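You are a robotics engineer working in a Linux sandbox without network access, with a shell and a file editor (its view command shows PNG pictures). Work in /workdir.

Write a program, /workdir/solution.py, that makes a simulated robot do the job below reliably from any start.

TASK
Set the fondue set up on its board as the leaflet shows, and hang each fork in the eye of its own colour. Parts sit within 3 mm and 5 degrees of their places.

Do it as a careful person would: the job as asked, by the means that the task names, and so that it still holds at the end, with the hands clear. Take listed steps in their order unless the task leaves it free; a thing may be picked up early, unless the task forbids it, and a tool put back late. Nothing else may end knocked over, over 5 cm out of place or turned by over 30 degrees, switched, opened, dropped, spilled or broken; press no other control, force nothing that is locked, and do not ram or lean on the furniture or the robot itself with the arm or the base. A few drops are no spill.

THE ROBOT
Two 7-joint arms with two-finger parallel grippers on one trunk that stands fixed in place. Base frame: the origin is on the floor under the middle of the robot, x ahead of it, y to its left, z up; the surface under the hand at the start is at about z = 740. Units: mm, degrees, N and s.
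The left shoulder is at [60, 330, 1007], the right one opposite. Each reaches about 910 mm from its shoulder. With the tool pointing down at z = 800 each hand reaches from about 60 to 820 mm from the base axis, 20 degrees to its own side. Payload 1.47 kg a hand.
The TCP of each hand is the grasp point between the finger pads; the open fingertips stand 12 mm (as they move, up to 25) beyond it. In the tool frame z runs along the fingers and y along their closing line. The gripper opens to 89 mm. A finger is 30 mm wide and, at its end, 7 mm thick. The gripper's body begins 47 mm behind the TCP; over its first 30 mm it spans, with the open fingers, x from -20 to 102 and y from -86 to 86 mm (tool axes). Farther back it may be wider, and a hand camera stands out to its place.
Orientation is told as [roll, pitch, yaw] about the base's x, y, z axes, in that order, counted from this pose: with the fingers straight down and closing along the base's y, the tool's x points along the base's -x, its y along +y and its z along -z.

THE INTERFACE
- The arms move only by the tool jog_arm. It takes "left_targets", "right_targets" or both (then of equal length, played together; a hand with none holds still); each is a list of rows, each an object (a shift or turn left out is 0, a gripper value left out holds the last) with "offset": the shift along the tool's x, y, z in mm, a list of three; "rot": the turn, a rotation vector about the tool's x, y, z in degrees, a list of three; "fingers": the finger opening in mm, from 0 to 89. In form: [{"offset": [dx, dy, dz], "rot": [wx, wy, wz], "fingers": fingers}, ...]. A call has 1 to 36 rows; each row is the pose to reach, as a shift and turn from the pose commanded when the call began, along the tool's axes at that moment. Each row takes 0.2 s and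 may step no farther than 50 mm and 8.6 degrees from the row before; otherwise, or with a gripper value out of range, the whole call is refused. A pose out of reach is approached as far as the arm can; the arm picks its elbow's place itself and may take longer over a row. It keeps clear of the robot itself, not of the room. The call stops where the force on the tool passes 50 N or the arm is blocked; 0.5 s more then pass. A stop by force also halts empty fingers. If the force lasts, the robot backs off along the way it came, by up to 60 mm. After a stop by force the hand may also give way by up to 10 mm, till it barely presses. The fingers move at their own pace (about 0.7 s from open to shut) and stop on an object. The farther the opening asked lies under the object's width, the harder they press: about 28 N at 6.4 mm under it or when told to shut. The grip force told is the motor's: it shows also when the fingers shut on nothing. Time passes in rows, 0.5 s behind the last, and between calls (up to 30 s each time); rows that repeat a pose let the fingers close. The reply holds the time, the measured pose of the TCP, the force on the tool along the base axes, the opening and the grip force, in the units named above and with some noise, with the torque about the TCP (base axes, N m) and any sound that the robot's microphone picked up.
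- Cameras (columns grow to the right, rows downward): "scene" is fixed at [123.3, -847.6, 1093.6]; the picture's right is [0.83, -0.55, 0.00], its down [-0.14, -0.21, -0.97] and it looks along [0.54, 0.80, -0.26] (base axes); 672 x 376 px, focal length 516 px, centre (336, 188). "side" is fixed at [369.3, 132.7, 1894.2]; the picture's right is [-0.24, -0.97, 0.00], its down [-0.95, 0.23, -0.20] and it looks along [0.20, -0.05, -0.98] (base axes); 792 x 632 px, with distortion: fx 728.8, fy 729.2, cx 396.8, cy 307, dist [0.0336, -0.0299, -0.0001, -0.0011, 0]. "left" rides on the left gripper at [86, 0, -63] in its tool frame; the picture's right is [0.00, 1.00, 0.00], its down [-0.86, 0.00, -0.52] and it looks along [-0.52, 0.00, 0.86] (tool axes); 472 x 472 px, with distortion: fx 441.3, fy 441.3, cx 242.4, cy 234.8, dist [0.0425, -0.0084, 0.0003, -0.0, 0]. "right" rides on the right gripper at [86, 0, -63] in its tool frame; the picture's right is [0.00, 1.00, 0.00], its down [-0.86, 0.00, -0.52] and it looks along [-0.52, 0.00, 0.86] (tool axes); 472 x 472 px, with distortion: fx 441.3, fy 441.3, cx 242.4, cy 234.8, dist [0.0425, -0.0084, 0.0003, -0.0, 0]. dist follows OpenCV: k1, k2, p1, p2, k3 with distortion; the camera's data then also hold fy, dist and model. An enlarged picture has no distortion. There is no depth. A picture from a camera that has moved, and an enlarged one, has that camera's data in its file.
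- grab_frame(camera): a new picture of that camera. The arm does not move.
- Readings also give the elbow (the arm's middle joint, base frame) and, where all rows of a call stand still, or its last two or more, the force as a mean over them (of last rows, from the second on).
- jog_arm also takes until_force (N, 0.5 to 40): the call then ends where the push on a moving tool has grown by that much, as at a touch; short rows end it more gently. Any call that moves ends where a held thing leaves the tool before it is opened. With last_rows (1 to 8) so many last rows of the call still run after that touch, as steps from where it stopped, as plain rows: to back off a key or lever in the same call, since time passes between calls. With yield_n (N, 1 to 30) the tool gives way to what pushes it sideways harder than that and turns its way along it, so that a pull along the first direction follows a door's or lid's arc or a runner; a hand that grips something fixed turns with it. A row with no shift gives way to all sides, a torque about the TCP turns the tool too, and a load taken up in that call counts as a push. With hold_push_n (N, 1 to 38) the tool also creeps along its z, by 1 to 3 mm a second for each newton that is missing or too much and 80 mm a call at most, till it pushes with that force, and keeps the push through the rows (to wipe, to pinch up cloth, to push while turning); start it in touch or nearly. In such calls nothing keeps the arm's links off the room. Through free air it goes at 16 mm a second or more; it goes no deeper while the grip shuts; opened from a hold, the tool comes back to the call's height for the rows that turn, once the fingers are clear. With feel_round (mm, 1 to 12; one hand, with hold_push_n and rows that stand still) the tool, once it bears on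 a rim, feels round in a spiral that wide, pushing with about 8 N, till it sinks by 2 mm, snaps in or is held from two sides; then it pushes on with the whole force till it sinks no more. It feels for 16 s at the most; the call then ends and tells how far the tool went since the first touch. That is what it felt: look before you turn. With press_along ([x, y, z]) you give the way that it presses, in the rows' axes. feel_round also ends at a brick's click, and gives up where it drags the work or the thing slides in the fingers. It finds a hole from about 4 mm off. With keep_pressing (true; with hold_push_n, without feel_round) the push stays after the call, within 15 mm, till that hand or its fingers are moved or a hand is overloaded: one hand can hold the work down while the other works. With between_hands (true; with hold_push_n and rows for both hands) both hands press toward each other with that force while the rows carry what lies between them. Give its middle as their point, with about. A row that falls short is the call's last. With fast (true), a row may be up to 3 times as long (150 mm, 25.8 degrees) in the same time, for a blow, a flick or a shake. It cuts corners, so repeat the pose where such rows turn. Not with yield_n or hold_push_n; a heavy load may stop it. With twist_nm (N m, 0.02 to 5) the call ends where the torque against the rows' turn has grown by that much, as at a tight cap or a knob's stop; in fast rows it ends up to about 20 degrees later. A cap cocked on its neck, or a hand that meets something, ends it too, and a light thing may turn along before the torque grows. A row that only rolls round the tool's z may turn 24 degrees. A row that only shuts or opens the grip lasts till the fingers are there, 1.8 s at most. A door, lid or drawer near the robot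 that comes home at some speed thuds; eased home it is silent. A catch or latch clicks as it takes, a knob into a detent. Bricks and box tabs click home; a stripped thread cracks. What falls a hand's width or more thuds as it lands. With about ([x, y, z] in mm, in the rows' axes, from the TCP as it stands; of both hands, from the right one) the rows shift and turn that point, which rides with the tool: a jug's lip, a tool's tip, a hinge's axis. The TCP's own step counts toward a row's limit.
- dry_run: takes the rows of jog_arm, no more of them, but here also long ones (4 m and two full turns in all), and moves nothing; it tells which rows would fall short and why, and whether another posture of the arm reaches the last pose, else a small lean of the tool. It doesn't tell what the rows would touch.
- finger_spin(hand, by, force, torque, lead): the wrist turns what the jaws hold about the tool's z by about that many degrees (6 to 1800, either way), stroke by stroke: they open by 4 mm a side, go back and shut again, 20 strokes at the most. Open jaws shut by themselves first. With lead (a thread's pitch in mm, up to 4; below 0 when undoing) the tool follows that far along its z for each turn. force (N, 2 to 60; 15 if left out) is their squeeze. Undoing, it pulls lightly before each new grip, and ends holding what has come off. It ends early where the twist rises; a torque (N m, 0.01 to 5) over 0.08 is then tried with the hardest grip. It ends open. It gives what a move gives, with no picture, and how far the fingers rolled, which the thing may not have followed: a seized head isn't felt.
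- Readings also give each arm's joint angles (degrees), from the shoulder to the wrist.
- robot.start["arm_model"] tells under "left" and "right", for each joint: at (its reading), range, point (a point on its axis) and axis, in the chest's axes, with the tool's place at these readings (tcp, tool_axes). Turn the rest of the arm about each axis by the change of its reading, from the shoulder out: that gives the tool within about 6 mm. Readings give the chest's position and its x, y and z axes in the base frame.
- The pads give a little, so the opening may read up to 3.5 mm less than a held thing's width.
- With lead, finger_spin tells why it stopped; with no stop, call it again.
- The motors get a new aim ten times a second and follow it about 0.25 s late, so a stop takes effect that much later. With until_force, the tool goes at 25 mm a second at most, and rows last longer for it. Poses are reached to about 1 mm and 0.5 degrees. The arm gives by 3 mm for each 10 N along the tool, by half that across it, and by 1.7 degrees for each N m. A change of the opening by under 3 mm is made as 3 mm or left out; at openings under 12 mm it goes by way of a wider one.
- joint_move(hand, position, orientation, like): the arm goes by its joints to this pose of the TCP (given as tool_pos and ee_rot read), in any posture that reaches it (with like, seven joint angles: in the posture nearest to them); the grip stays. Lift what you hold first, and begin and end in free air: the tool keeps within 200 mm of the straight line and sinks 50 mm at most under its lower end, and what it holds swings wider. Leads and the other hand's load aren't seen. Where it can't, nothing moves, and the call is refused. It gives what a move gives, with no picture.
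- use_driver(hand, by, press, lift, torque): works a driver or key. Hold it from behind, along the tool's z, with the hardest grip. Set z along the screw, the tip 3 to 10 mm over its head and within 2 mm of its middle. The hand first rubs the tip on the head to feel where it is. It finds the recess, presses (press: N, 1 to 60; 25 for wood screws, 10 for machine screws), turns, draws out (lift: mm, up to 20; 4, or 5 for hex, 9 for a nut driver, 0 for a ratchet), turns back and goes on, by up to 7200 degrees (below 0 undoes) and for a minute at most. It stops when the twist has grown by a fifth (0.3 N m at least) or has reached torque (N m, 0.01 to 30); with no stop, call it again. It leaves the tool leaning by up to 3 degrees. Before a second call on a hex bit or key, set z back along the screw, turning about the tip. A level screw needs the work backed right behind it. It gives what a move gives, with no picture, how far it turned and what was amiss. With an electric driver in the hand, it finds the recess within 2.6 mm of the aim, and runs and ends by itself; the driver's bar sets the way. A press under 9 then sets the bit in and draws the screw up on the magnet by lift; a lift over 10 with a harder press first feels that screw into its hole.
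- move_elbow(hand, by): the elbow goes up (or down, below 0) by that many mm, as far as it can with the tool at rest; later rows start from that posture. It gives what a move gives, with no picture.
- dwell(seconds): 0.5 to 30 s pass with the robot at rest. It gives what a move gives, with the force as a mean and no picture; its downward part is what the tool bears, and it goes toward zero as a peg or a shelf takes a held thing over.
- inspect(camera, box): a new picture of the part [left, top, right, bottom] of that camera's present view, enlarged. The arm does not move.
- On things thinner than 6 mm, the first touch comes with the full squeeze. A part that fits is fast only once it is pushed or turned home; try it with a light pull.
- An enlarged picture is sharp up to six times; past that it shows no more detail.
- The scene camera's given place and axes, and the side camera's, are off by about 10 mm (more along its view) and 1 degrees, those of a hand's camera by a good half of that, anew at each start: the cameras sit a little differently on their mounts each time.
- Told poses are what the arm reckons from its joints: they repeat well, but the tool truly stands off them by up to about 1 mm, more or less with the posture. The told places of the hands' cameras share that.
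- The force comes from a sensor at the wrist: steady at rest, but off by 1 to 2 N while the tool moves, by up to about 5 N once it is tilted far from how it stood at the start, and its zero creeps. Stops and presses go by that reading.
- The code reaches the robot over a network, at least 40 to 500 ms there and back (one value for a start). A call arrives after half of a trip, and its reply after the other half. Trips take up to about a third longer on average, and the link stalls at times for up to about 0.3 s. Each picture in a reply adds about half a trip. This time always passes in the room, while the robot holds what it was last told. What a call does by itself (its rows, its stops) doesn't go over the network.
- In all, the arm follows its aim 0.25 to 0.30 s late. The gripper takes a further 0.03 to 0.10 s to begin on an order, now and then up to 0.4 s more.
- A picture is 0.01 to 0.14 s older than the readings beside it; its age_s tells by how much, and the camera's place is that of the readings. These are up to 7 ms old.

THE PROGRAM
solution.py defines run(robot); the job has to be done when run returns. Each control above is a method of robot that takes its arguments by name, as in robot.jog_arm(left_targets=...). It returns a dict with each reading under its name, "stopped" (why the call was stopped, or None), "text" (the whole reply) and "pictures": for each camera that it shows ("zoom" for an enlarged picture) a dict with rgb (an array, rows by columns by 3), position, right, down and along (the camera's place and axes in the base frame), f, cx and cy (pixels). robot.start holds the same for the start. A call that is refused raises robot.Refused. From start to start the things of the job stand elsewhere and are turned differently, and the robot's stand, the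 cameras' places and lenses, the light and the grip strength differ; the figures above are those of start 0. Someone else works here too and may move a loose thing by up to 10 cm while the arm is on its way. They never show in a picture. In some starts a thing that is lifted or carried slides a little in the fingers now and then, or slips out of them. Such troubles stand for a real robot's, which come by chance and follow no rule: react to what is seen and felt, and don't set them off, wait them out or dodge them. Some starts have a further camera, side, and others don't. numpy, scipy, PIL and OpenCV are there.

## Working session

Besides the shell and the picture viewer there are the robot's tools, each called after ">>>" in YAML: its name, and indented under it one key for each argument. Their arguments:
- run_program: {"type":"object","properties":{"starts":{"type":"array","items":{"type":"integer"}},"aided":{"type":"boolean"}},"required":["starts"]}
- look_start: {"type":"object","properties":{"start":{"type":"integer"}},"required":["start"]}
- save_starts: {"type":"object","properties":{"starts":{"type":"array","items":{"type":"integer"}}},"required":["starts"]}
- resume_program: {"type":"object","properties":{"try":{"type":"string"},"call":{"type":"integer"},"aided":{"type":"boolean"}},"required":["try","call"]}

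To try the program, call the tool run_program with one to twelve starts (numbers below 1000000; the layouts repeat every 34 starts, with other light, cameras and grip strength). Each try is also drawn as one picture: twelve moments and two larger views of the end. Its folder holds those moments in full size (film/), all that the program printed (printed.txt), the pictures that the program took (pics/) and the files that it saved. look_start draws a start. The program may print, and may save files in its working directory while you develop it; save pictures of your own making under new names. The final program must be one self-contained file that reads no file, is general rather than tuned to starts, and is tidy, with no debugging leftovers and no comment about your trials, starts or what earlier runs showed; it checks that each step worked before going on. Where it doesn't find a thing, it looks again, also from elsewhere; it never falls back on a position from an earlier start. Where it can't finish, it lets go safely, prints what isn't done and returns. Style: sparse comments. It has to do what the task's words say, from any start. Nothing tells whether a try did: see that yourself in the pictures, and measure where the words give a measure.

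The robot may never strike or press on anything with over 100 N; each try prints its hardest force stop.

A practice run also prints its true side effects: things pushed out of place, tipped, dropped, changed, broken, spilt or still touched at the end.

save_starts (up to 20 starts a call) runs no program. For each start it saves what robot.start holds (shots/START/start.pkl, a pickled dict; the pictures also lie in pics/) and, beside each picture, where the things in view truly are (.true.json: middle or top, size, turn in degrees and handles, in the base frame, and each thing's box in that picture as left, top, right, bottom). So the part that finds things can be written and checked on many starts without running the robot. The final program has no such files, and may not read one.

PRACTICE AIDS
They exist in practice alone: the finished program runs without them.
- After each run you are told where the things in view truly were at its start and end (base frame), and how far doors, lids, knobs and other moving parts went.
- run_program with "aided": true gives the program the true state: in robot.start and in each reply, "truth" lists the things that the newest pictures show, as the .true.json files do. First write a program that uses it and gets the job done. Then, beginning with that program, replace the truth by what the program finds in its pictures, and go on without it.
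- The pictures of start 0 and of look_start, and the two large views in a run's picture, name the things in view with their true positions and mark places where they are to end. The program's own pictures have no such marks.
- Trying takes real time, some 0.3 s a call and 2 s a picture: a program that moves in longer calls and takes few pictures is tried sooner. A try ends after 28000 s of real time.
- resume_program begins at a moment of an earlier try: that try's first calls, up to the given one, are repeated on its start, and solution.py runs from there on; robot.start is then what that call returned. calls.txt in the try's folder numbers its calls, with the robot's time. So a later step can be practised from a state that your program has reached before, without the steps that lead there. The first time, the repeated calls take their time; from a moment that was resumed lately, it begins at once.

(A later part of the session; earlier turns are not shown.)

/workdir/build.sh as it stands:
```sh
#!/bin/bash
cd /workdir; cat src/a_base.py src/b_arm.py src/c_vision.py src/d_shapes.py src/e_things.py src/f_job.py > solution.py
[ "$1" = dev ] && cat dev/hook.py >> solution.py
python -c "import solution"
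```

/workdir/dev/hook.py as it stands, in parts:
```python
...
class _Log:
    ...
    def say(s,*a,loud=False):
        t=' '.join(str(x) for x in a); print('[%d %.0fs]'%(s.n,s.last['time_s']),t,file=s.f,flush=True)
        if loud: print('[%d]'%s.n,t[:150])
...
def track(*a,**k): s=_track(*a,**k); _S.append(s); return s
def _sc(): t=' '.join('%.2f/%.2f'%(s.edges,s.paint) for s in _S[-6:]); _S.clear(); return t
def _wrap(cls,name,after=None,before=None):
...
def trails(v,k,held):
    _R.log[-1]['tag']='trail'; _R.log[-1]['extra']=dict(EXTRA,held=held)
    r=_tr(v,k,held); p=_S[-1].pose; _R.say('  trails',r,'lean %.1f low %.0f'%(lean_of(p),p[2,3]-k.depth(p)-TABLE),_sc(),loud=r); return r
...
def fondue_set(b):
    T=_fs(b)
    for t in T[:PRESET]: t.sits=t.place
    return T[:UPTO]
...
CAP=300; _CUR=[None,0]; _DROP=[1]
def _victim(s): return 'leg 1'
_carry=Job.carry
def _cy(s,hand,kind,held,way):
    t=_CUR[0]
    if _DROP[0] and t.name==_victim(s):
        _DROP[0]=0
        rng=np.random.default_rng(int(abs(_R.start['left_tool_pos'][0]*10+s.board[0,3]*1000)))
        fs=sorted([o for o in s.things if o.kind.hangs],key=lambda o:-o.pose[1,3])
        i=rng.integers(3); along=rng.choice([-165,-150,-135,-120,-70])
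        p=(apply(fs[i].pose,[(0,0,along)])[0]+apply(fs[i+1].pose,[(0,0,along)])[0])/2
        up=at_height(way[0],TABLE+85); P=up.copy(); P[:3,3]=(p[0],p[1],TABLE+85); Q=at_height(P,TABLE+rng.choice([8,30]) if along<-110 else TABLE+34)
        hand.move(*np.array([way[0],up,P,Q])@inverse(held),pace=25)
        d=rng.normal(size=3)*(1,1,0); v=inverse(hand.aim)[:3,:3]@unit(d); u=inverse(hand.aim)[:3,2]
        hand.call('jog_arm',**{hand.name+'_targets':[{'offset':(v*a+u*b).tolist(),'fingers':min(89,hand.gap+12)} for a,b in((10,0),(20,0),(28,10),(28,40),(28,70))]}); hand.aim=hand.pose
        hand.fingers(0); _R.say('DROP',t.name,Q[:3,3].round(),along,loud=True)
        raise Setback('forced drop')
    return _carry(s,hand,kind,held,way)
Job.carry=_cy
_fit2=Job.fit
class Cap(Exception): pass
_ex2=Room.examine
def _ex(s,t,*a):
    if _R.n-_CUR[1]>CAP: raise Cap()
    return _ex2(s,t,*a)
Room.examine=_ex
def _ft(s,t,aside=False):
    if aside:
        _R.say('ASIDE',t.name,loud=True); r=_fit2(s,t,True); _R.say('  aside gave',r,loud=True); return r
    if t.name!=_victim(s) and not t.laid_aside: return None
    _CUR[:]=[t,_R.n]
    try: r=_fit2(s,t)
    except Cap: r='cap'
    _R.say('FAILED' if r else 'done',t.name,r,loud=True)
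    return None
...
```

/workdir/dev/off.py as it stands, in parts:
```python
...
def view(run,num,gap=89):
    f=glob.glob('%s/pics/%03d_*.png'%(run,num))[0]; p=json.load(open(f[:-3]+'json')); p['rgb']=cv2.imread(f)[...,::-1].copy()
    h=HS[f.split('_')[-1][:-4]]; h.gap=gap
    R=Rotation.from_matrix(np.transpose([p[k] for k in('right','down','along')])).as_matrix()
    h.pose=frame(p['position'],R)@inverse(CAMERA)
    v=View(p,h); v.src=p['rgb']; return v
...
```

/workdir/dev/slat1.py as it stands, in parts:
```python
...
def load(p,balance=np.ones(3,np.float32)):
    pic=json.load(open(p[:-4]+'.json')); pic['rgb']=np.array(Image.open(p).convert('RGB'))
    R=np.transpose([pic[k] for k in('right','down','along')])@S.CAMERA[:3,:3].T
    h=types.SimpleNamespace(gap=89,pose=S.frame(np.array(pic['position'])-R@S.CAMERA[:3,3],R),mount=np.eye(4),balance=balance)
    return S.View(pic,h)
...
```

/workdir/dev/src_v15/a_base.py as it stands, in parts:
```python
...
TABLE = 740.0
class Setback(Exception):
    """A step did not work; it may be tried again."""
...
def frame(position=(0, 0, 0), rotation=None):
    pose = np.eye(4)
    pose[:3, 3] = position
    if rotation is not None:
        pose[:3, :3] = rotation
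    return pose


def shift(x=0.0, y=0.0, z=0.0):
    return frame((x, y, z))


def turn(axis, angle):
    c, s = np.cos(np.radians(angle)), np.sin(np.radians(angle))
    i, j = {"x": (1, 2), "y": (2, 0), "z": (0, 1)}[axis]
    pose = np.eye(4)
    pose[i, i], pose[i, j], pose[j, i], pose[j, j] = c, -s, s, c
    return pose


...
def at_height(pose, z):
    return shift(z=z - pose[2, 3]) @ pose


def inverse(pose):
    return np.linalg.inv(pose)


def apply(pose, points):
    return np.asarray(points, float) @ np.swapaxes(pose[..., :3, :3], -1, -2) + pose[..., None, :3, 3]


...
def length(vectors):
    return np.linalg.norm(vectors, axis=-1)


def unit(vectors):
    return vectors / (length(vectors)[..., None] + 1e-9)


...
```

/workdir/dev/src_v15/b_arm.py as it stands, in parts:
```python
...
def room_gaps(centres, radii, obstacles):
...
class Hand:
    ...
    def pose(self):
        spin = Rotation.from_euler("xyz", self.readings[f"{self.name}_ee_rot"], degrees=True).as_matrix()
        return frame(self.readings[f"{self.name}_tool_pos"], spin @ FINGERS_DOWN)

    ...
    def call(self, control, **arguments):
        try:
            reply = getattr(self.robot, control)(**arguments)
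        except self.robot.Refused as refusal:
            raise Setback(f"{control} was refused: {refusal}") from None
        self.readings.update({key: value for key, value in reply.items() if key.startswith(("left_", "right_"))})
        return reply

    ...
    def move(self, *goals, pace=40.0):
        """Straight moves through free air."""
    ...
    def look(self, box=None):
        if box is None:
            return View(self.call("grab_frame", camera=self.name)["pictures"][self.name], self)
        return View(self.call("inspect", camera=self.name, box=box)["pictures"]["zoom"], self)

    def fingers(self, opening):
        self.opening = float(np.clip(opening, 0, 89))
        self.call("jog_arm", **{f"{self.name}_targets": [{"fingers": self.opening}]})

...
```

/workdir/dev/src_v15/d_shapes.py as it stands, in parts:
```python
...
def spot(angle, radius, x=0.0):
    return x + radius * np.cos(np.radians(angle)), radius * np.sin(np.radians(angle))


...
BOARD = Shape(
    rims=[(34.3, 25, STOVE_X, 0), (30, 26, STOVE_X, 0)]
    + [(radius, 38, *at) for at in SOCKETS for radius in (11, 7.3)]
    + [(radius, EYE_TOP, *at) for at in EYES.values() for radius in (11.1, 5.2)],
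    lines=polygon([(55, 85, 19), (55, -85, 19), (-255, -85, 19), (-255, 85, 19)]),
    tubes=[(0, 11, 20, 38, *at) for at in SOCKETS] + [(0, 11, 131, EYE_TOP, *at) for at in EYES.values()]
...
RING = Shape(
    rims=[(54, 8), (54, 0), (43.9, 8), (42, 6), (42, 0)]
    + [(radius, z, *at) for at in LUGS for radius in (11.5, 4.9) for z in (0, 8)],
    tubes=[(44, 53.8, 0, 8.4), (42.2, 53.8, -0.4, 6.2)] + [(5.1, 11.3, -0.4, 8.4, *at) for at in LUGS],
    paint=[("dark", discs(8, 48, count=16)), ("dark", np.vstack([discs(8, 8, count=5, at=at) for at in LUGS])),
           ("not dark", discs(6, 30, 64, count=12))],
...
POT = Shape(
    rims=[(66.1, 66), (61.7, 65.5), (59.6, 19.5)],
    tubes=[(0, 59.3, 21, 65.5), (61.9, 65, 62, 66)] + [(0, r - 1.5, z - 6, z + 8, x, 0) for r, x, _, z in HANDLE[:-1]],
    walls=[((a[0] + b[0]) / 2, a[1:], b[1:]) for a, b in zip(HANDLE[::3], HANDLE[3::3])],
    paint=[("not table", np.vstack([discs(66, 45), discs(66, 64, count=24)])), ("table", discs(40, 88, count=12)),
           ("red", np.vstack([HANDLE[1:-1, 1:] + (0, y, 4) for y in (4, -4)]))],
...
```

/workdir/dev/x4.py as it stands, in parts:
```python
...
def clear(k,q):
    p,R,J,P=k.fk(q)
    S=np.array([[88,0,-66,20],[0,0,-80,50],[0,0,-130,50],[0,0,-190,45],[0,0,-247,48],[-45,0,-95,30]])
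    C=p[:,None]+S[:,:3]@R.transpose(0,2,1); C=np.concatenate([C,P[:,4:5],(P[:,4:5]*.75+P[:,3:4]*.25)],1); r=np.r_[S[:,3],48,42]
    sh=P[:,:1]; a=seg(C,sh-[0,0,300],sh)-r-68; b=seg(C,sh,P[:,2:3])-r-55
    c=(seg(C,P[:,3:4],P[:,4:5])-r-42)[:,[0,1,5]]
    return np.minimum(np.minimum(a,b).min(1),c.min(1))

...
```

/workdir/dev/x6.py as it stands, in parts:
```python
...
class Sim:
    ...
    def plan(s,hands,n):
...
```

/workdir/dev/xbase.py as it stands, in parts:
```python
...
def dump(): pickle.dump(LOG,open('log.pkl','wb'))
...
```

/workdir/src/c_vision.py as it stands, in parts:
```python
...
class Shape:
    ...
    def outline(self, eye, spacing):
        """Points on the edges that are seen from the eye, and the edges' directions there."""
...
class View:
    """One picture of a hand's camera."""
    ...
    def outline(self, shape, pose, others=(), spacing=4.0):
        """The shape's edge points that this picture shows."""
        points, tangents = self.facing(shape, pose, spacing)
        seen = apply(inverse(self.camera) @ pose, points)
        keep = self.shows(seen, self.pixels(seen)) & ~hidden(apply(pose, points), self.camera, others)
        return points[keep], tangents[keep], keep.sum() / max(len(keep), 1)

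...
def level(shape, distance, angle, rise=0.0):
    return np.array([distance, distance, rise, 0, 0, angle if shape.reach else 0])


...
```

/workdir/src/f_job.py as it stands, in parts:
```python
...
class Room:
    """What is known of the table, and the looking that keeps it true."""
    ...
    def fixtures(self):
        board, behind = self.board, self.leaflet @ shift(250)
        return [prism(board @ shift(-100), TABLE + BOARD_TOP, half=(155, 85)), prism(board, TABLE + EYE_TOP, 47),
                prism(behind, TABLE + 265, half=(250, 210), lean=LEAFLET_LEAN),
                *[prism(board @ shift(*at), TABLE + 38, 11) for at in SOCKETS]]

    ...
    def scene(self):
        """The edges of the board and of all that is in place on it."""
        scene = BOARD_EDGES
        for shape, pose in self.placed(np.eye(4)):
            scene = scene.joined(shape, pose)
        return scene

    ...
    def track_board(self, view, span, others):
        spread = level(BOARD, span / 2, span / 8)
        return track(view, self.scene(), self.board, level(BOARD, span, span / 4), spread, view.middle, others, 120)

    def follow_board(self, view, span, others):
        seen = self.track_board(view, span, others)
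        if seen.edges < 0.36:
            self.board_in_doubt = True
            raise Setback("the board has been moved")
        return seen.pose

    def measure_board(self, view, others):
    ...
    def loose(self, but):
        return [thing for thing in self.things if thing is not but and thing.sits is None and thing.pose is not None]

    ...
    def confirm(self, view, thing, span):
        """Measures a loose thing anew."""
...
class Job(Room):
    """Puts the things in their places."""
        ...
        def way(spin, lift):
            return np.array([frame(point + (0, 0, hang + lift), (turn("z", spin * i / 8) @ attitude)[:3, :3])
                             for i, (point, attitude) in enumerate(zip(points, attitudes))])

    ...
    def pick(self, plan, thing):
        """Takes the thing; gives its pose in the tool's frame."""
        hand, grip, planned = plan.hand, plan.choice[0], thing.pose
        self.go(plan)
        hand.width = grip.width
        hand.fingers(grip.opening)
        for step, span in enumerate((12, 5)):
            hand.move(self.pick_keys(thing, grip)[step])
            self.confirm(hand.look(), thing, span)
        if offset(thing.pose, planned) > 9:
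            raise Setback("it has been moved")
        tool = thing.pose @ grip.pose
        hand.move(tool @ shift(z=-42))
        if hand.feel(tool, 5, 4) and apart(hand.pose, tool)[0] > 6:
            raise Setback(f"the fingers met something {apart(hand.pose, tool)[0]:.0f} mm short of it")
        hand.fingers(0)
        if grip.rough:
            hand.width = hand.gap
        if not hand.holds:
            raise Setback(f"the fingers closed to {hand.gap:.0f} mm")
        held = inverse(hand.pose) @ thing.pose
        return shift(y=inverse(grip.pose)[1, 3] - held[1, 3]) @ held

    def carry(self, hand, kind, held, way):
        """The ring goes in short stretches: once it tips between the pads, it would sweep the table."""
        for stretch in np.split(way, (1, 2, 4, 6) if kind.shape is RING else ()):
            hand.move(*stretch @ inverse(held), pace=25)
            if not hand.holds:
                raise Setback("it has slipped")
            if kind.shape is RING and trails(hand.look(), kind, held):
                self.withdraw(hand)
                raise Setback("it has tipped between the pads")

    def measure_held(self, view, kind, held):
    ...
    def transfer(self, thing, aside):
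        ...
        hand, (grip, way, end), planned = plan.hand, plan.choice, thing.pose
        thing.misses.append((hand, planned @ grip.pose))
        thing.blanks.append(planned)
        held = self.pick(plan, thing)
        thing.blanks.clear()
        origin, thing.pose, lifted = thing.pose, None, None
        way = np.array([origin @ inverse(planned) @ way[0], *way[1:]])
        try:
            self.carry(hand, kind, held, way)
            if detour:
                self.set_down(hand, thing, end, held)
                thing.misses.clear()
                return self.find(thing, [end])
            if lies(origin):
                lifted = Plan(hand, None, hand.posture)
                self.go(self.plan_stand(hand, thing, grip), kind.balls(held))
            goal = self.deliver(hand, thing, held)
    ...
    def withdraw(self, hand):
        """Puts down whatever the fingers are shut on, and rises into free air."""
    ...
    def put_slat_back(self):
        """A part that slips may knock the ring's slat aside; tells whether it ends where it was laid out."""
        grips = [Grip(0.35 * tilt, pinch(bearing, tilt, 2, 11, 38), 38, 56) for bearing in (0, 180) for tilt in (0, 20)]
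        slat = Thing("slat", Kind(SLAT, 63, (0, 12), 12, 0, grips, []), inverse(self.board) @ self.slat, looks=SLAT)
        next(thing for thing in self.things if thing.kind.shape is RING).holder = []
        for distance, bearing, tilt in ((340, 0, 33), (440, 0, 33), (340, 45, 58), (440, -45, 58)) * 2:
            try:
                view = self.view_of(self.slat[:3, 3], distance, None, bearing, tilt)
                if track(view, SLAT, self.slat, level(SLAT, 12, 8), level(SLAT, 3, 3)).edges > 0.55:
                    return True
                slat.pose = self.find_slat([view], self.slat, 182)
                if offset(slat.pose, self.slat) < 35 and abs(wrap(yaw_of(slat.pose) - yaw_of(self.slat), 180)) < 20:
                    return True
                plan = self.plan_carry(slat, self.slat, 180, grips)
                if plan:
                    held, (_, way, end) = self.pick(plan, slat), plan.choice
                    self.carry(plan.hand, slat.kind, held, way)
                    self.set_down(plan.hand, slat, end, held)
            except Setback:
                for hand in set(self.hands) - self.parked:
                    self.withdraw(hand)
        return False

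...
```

```bash
cd /workdir; cat > dev/bchk.py <<'E'
import sys,pickle,glob,json,cv2
import numpy as np
src=''.join(open('/workdir/src/%s.py'%n).read() for n in 'a_base b_arm c_vision d_shapes e_things f_job'.split())
exec(src)
class H: pass
class R: pass
r=R(); r.start=pickle.load(open('shots/9/start.pkl','rb'))
rows=[]; rng=np.random.default_rng(0)
for f in sorted(glob.glob('runs/0[3-5]*/log.pkl'))[int(sys.argv[1])::2]:
    run=f[:-8]; L=pickle.load(open(f,'rb'))
    P=[p for p in sorted(glob.glob(run+'/pics/*.png'),key=lambda p:int(p.split('/')[-1].split('_')[0])) if not p.split('/')[-1].startswith('000')]
    if len(P)!=len(L): continue
    for e,p in zip(L,P):
        if not e['tag'].startswith('look') or 'board' not in e['extra'] or 'things' not in e['extra']: continue
        x=e['extra']; n=e['hand']; rd=e['read']
        if rd[n+'_finger_force']>5: continue
        h=H(); h.mount,h.balance=x['mounts'][n]; h.gap=rd[n+'_finger_gap']
        h.pose=frame(rd[n+'_tool_pos'])
        v=View(dict(e['pic'],rgb=cv2.imread(p)[...,::-1].copy()),h)
        J=Job.__new__(Job); J.board=x['board']; J.things=fondue_set(J.board)
        for t in J.things: t.pose,t.sits=x['things'].get(t.name,(None,None))
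        others=[(t.kind.shape,t.pose) for t in J.things if t.sits is None and t.pose is not None]
        b=[t for t in (e['truth'] or []) if t['name']=='fondue board']
        err=b and length(np.array(b[0]['centre'][:2])-apply(J.board,[(-100,0,0)])[0,:2])
        sc=J.scene(); out=[]
        a=rng.uniform(0,360); fake=shift(*spot(a,rng.uniform(40,100)))@J.board
        for B in (J.board,fake):
            npts=len(v.outline(sc,B,others)[0])
            s=track(v,sc,B,level(BOARD,4,1),level(BOARD,3,.7),v.middle,others,120) if npts>5 else None
            out+=[npts,s.edges if s else -1]
        rows.append((run[5:],e['tag'],p[-13:],err if b else -1,*out))
pickle.dump(rows,open('dev/bchk%s.pkl'%sys.argv[1],'wb'))
E
(timeout 280 python dev/bchk.py 0 & timeout 280 python dev/bchk.py 1; wait); python - <<'E'
import pickle,numpy as np
R=pickle.load(open('/workdir/dev/bchk0.pkl','rb'))+pickle.load(open('/workdir/dev/bchk1.pkl','rb'))
print(len(R))
ok=[r for r in R if r[3]<8]; mv=[r for r in R if r[3]>=8]
for lo,hi in((0,6),(6,15),(15,25),(25,40),(40,80),(80,160),(160,9999)):
    a=np.array([r[5] for r in ok if lo<=r[4]<hi]); b=np.array([r[7] for r in ok if lo<=r[6]<hi])
    print(lo,hi,len(a),np.percentile(a,[0,1,5,50]).round(2),'| fake',len(b),np.percentile(b,[50,80,90,99]).round(2))
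print(mv)
print(sorted([r for r in ok if r[4]>=15 and r[5]<0.3],key=lambda r:r[5])[:25])
b=[r[4] for r in ok if 'bowl' in r[1]]; print('bowl',len(b),np.percentile(b,[5,10,25,50,75]))
E
```

```text
Traceback (most recent call last):
  File "<stdin>", line 2, in <module>
FileNotFoundError: [Errno 2] No such file or directory: '/workdir/dev/bchk0.pkl'
```

```bash
cd /workdir; python - <<'E'
s=open('dev/bchk.py').read()
s=s.replace("for f in sorted(glob.glob('runs/0[3-5]*/log.pkl'))[int(sys.argv[1])::2]:\n","import time; T0=time.time(); cv2.setNumThreads(1)\nfor f in sorted(glob.glob('runs/0[3-5]*/log.pkl'))[::-1][int(sys.argv[1])::2]:\n    if time.time()-T0>80: break\n")
s=s.replace("        x=e['extra']","        if 'fork' in e['tag'] and rng.random()<0.7: continue\n        x=e['extra']")
open('dev/bchk.py','w').write(s)
E
export OMP_NUM_THREADS=1 OPENBLAS_NUM_THREADS=1; (timeout 150 python dev/bchk.py 0 & timeout 150 python dev/bchk.py 1; wait); cat > dev/bchk_s.py <<'E'
import pickle,numpy as np
R=pickle.load(open('/workdir/dev/bchk0.pkl','rb'))+pickle.load(open('/workdir/dev/bchk1.pkl','rb'))
print(len(R),len({r[0] for r in R}))
ok=[r for r in R if r[3]<8]; mv=[r for r in R if r[3]>=8]
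for lo,hi in((0,6),(6,15),(15,25),(25,40),(40,80),(80,160),(160,9999)):
    a=np.array([r[5] for r in ok if lo<=r[4]<hi]+[1]); b=np.array([r[7] for r in ok if lo<=r[6]<hi]+[0])
    print(lo,hi,len(a),np.percentile(a,[0,1,5,50]).round(2),'| fake',len(b),np.percentile(b,[50,80,90,99]).round(2))
for r in mv: print('moved',r)
for r in sorted([r for r in ok if r[4]>=15 and r[5]<0.3],key=lambda r:r[5])[:25]: print(r[:3],'%.0f %d %.2f'%r[3:6])
b=[r[4] for r in ok if 'bowl' in r[1]]; print('bowl',len(b),np.percentile(b,[5,10,25,50,75]))
E
python dev/bchk_s.py
```

```text
521 28
0 6 208 [-1. -1. -1. -1.] | fake 230 [-1. -1. -1. -1.]
6 15 72 [0.43 0.5  0.63 0.81] | fake 62 [0.09 0.3  0.59 0.76]
15 25 84 [0.5  0.59 0.66 0.82] | fake 33 [0.07 0.35 0.44 0.66]
25 40 49 [0.6  0.62 0.69 0.8 ] | fake 49 [0.06 0.18 0.28 0.52]
40 80 29 [0.3  0.33 0.43 0.79] | fake 34 [0.08 0.15 0.16 0.41]
80 160 22 [0.33 0.34 0.37 0.65] | fake 27 [0.05 0.09 0.13 0.24]
160 9999 58 [0.36 0.39 0.45 0.69] | fake 87 [0.01 0.06 0.1  0.17]
moved ('059_start9', 'look leg_1', '118_right.png', np.float64(75.8951437230765), 33, np.float64(-0.08238899633699807), 49, np.float64(0.10326074469431487))
moved ('059_start9', 'look leg_1', '120_right.png', np.float64(75.8951437230765), 27, np.float64(-0.07118991811339712), 43, np.float64(0.2174293005046698))
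moved ('056_start19', 'look burner_bowl', '/082_left.png', np.float64(43.30141933396222), 16, np.float64(0.3465141562386399), 10, np.float64(-0.0017294112461457845))
moved ('056_start19', 'look burner_bowl', '/084_left.png', np.float64(43.30141933396222), 12, np.float64(0.3583457233942695), 0, -1)
moved ('052_start9', 'look burner_bowl', '/080_left.png', np.float64(85.54182143595848), 19, np.float64(0.0001166028192276594), 0, -1)
moved ('052_start9', 'look burner_bowl', '/082_left.png', np.float64(85.54182143595848), 10, np.float64(0.002426318755743595), 13, np.float64(0.006932173901549887))
bowl 44 [ 0.    0.    0.    1.   11.25]
```

```bash
cd /workdir; python - <<'E'
def sub(path, old, new):
    s=open(path).read(); assert s.count(old)==1,(path,old,s.count(old)); open(path,'w').write(s.replace(old,new))
J='src/f_job.py'
sub(J,'''    def follow_board(self, view, span, others):
        seen = self.track_board(view, span, others)
        if seen.edges < 0.36:
            self.board_in_doubt = True
            raise Setback("the board has been moved")
        return seen.pose
''','''    def follow_board(self, view, span, others, needed=0.36):
        seen = self.track_board(view, span, others)
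        if seen.edges < needed:
            self.board_in_doubt = True
            raise Setback("the board has been moved")
        return seen.pose

    def watch_board(self, view, thing, pose):
        """Ways are planned round the fork tree, so a picture that gainsays the board's pose ends the try."""
        others = [(thing.kind.shape, pose)] + [(other.kind.shape, other.pose) for other in self.loose(but=thing)]
        if len(thing.misses) < 4 and len(view.outline(self.scene(), self.board, others)[0]) > 8:
            self.follow_board(view, 5, others, 0.2)
''')
sub(J,'''            self.confirm(hand.look(), thing, span)
''','''            view = hand.look()
            self.watch_board(view, thing, thing.pose)
            self.confirm(view, thing, span)
''')
sub(J,'''    def carry(self, hand, kind, held, way):
        """The ring goes in short stretches: once it tips between the pads, it would sweep the table."""
        for stretch in np.split(way, (1, 2, 4, 6) if kind.shape is RING else ()):
            hand.move(*stretch @ inverse(held), pace=25)
            if not hand.holds:
                raise Setback("it has slipped")
            if kind.shape is RING and trails(hand.look(), kind, held):
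                self.withdraw(hand)
                raise Setback("it has tipped between the pads")
''','''    def carry(self, hand, thing, held, way):
        """Pauses for a look on nearing the board, unless the pot hides it. The ring may tip, and so pauses often."""
        ring, near = thing.kind.shape is RING, room_gaps(way[:-1, :3, 3] * (1, 1, 0), 50, self.fixtures()[:1]) < 0
        pauses = (1, 2, 4, 6) if ring else () if thing.kind.shape is POT else np.flatnonzero(near)[:1] + 1
        for count, stretch in enumerate(np.split(way, pauses)):
            hand.move(*stretch @ inverse(held), pace=25)
            if not hand.holds:
                raise Setback("it has slipped")
            if ring and trails(hand.look(), thing.kind, held):
                self.withdraw(hand)
                raise Setback("it has tipped between the pads")
            if not ring and count < len(pauses):
                self.watch_board(hand.look(), thing, hand.pose @ held)
''')
sub(J,"self.carry(hand, kind, held, way)","self.carry(hand, thing, held, way)")
sub(J,"self.carry(plan.hand, slat.kind, held, way)","self.carry(plan.hand, slat, held, way)")
s=open('dev/hook.py').read()
a=s.index("def _victim(s)"); b=s.index("Job.carry=_cy")
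s=s[:a]+'''def _victim(s): return 'leg 1'
_carry=Job.carry
def _rng(s): return np.random.default_rng(int(abs(_R.start['left_tool_pos'][0]*10)))
def _cy(s,hand,t,held,way):
    if _DROP[0] and t.name==_victim(s):
        _DROP[0]=0; rng=_rng(s)
        fs=sorted([o for o in s.things if o.kind.hangs],key=lambda o:-o.pose[1,3])
        obs=[p for o in s.things if 'leg' in o.name for p in o.holder]+s.fixtures()
        C=[(i,al,sh) for i in range(5) for al in (-190,-180,-170) for sh in (.3,.7)]
        def at(i,al,sh): return apply(fs[i].pose,[(0,0,al)])[0]*sh+apply(fs[i+1].pose,[(0,0,al)])[0]*(1-sh)
        C=[c for c in C if 8<room_gaps(at(*c)[None]*(1,1,0),0,obs)[0] and (c[0]>0)]
        c=min(C,key=lambda c:room_gaps(at(*c)[None]*(1,1,0),0,obs)[0]+rng.uniform(0,15)); p=at(*c)
        up=at_height(way[0],TABLE+85); P=up.copy(); P[:3,3]=(p[0],p[1],TABLE+85)
        d=turn('z',rng.uniform(-8,8))[:3,:3]@unit(fs[0].pose[:3,2]*(1,1,0))
        Q=frame((p[0],p[1],TABLE+6),Rotation.from_rotvec(np.cross((0,0,1),d)*14,degrees=True).as_matrix()@P[:3,:3])
        hand.move(*np.array([way[0],up,P,Q])@inverse(held),pace=25)
        u=inverse(hand.aim)[:3,2]
        hand.call('jog_arm',**{hand.name+'_targets':[{'offset':(u*b).tolist(),'fingers':min(89,hand.gap+25)} for b in(0,0,0,0,30,60,90)]}); hand.aim=hand.pose
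        hand.fingers(0); _R.say('DROP',t.name,Q[:3,3].round(),c,loud=True)
        raise Setback('forced drop')
    return _carry(s,hand,t,held,way)
_wb=Room.watch_board
def _w(s,v,t,p):
    _S.clear(); _wb(s,v,t,p); _R.say('  watch',_sc())
Room.watch_board=_w; _wrap(Room,'watch_board')
'''+s[b:]
s=s.replace("    if t.name!=_victim(s) and not t.laid_aside: return None\n","""    if t.name not in(_victim(s),'burner bowl') and not t.laid_aside: return None
    if t.name=='burner bowl':
        r=_rng(s); d=spot(r.uniform(0,360),r.uniform(40,100)); s.board=shift(*d)@s.board; _R.say('BELIEF',np.round(d),loud=True)
""")
open('dev/hook.py','w').write(s)
E
awk 'length>120' src/*.py; ./build.sh dev
```

```text
(no output)
```

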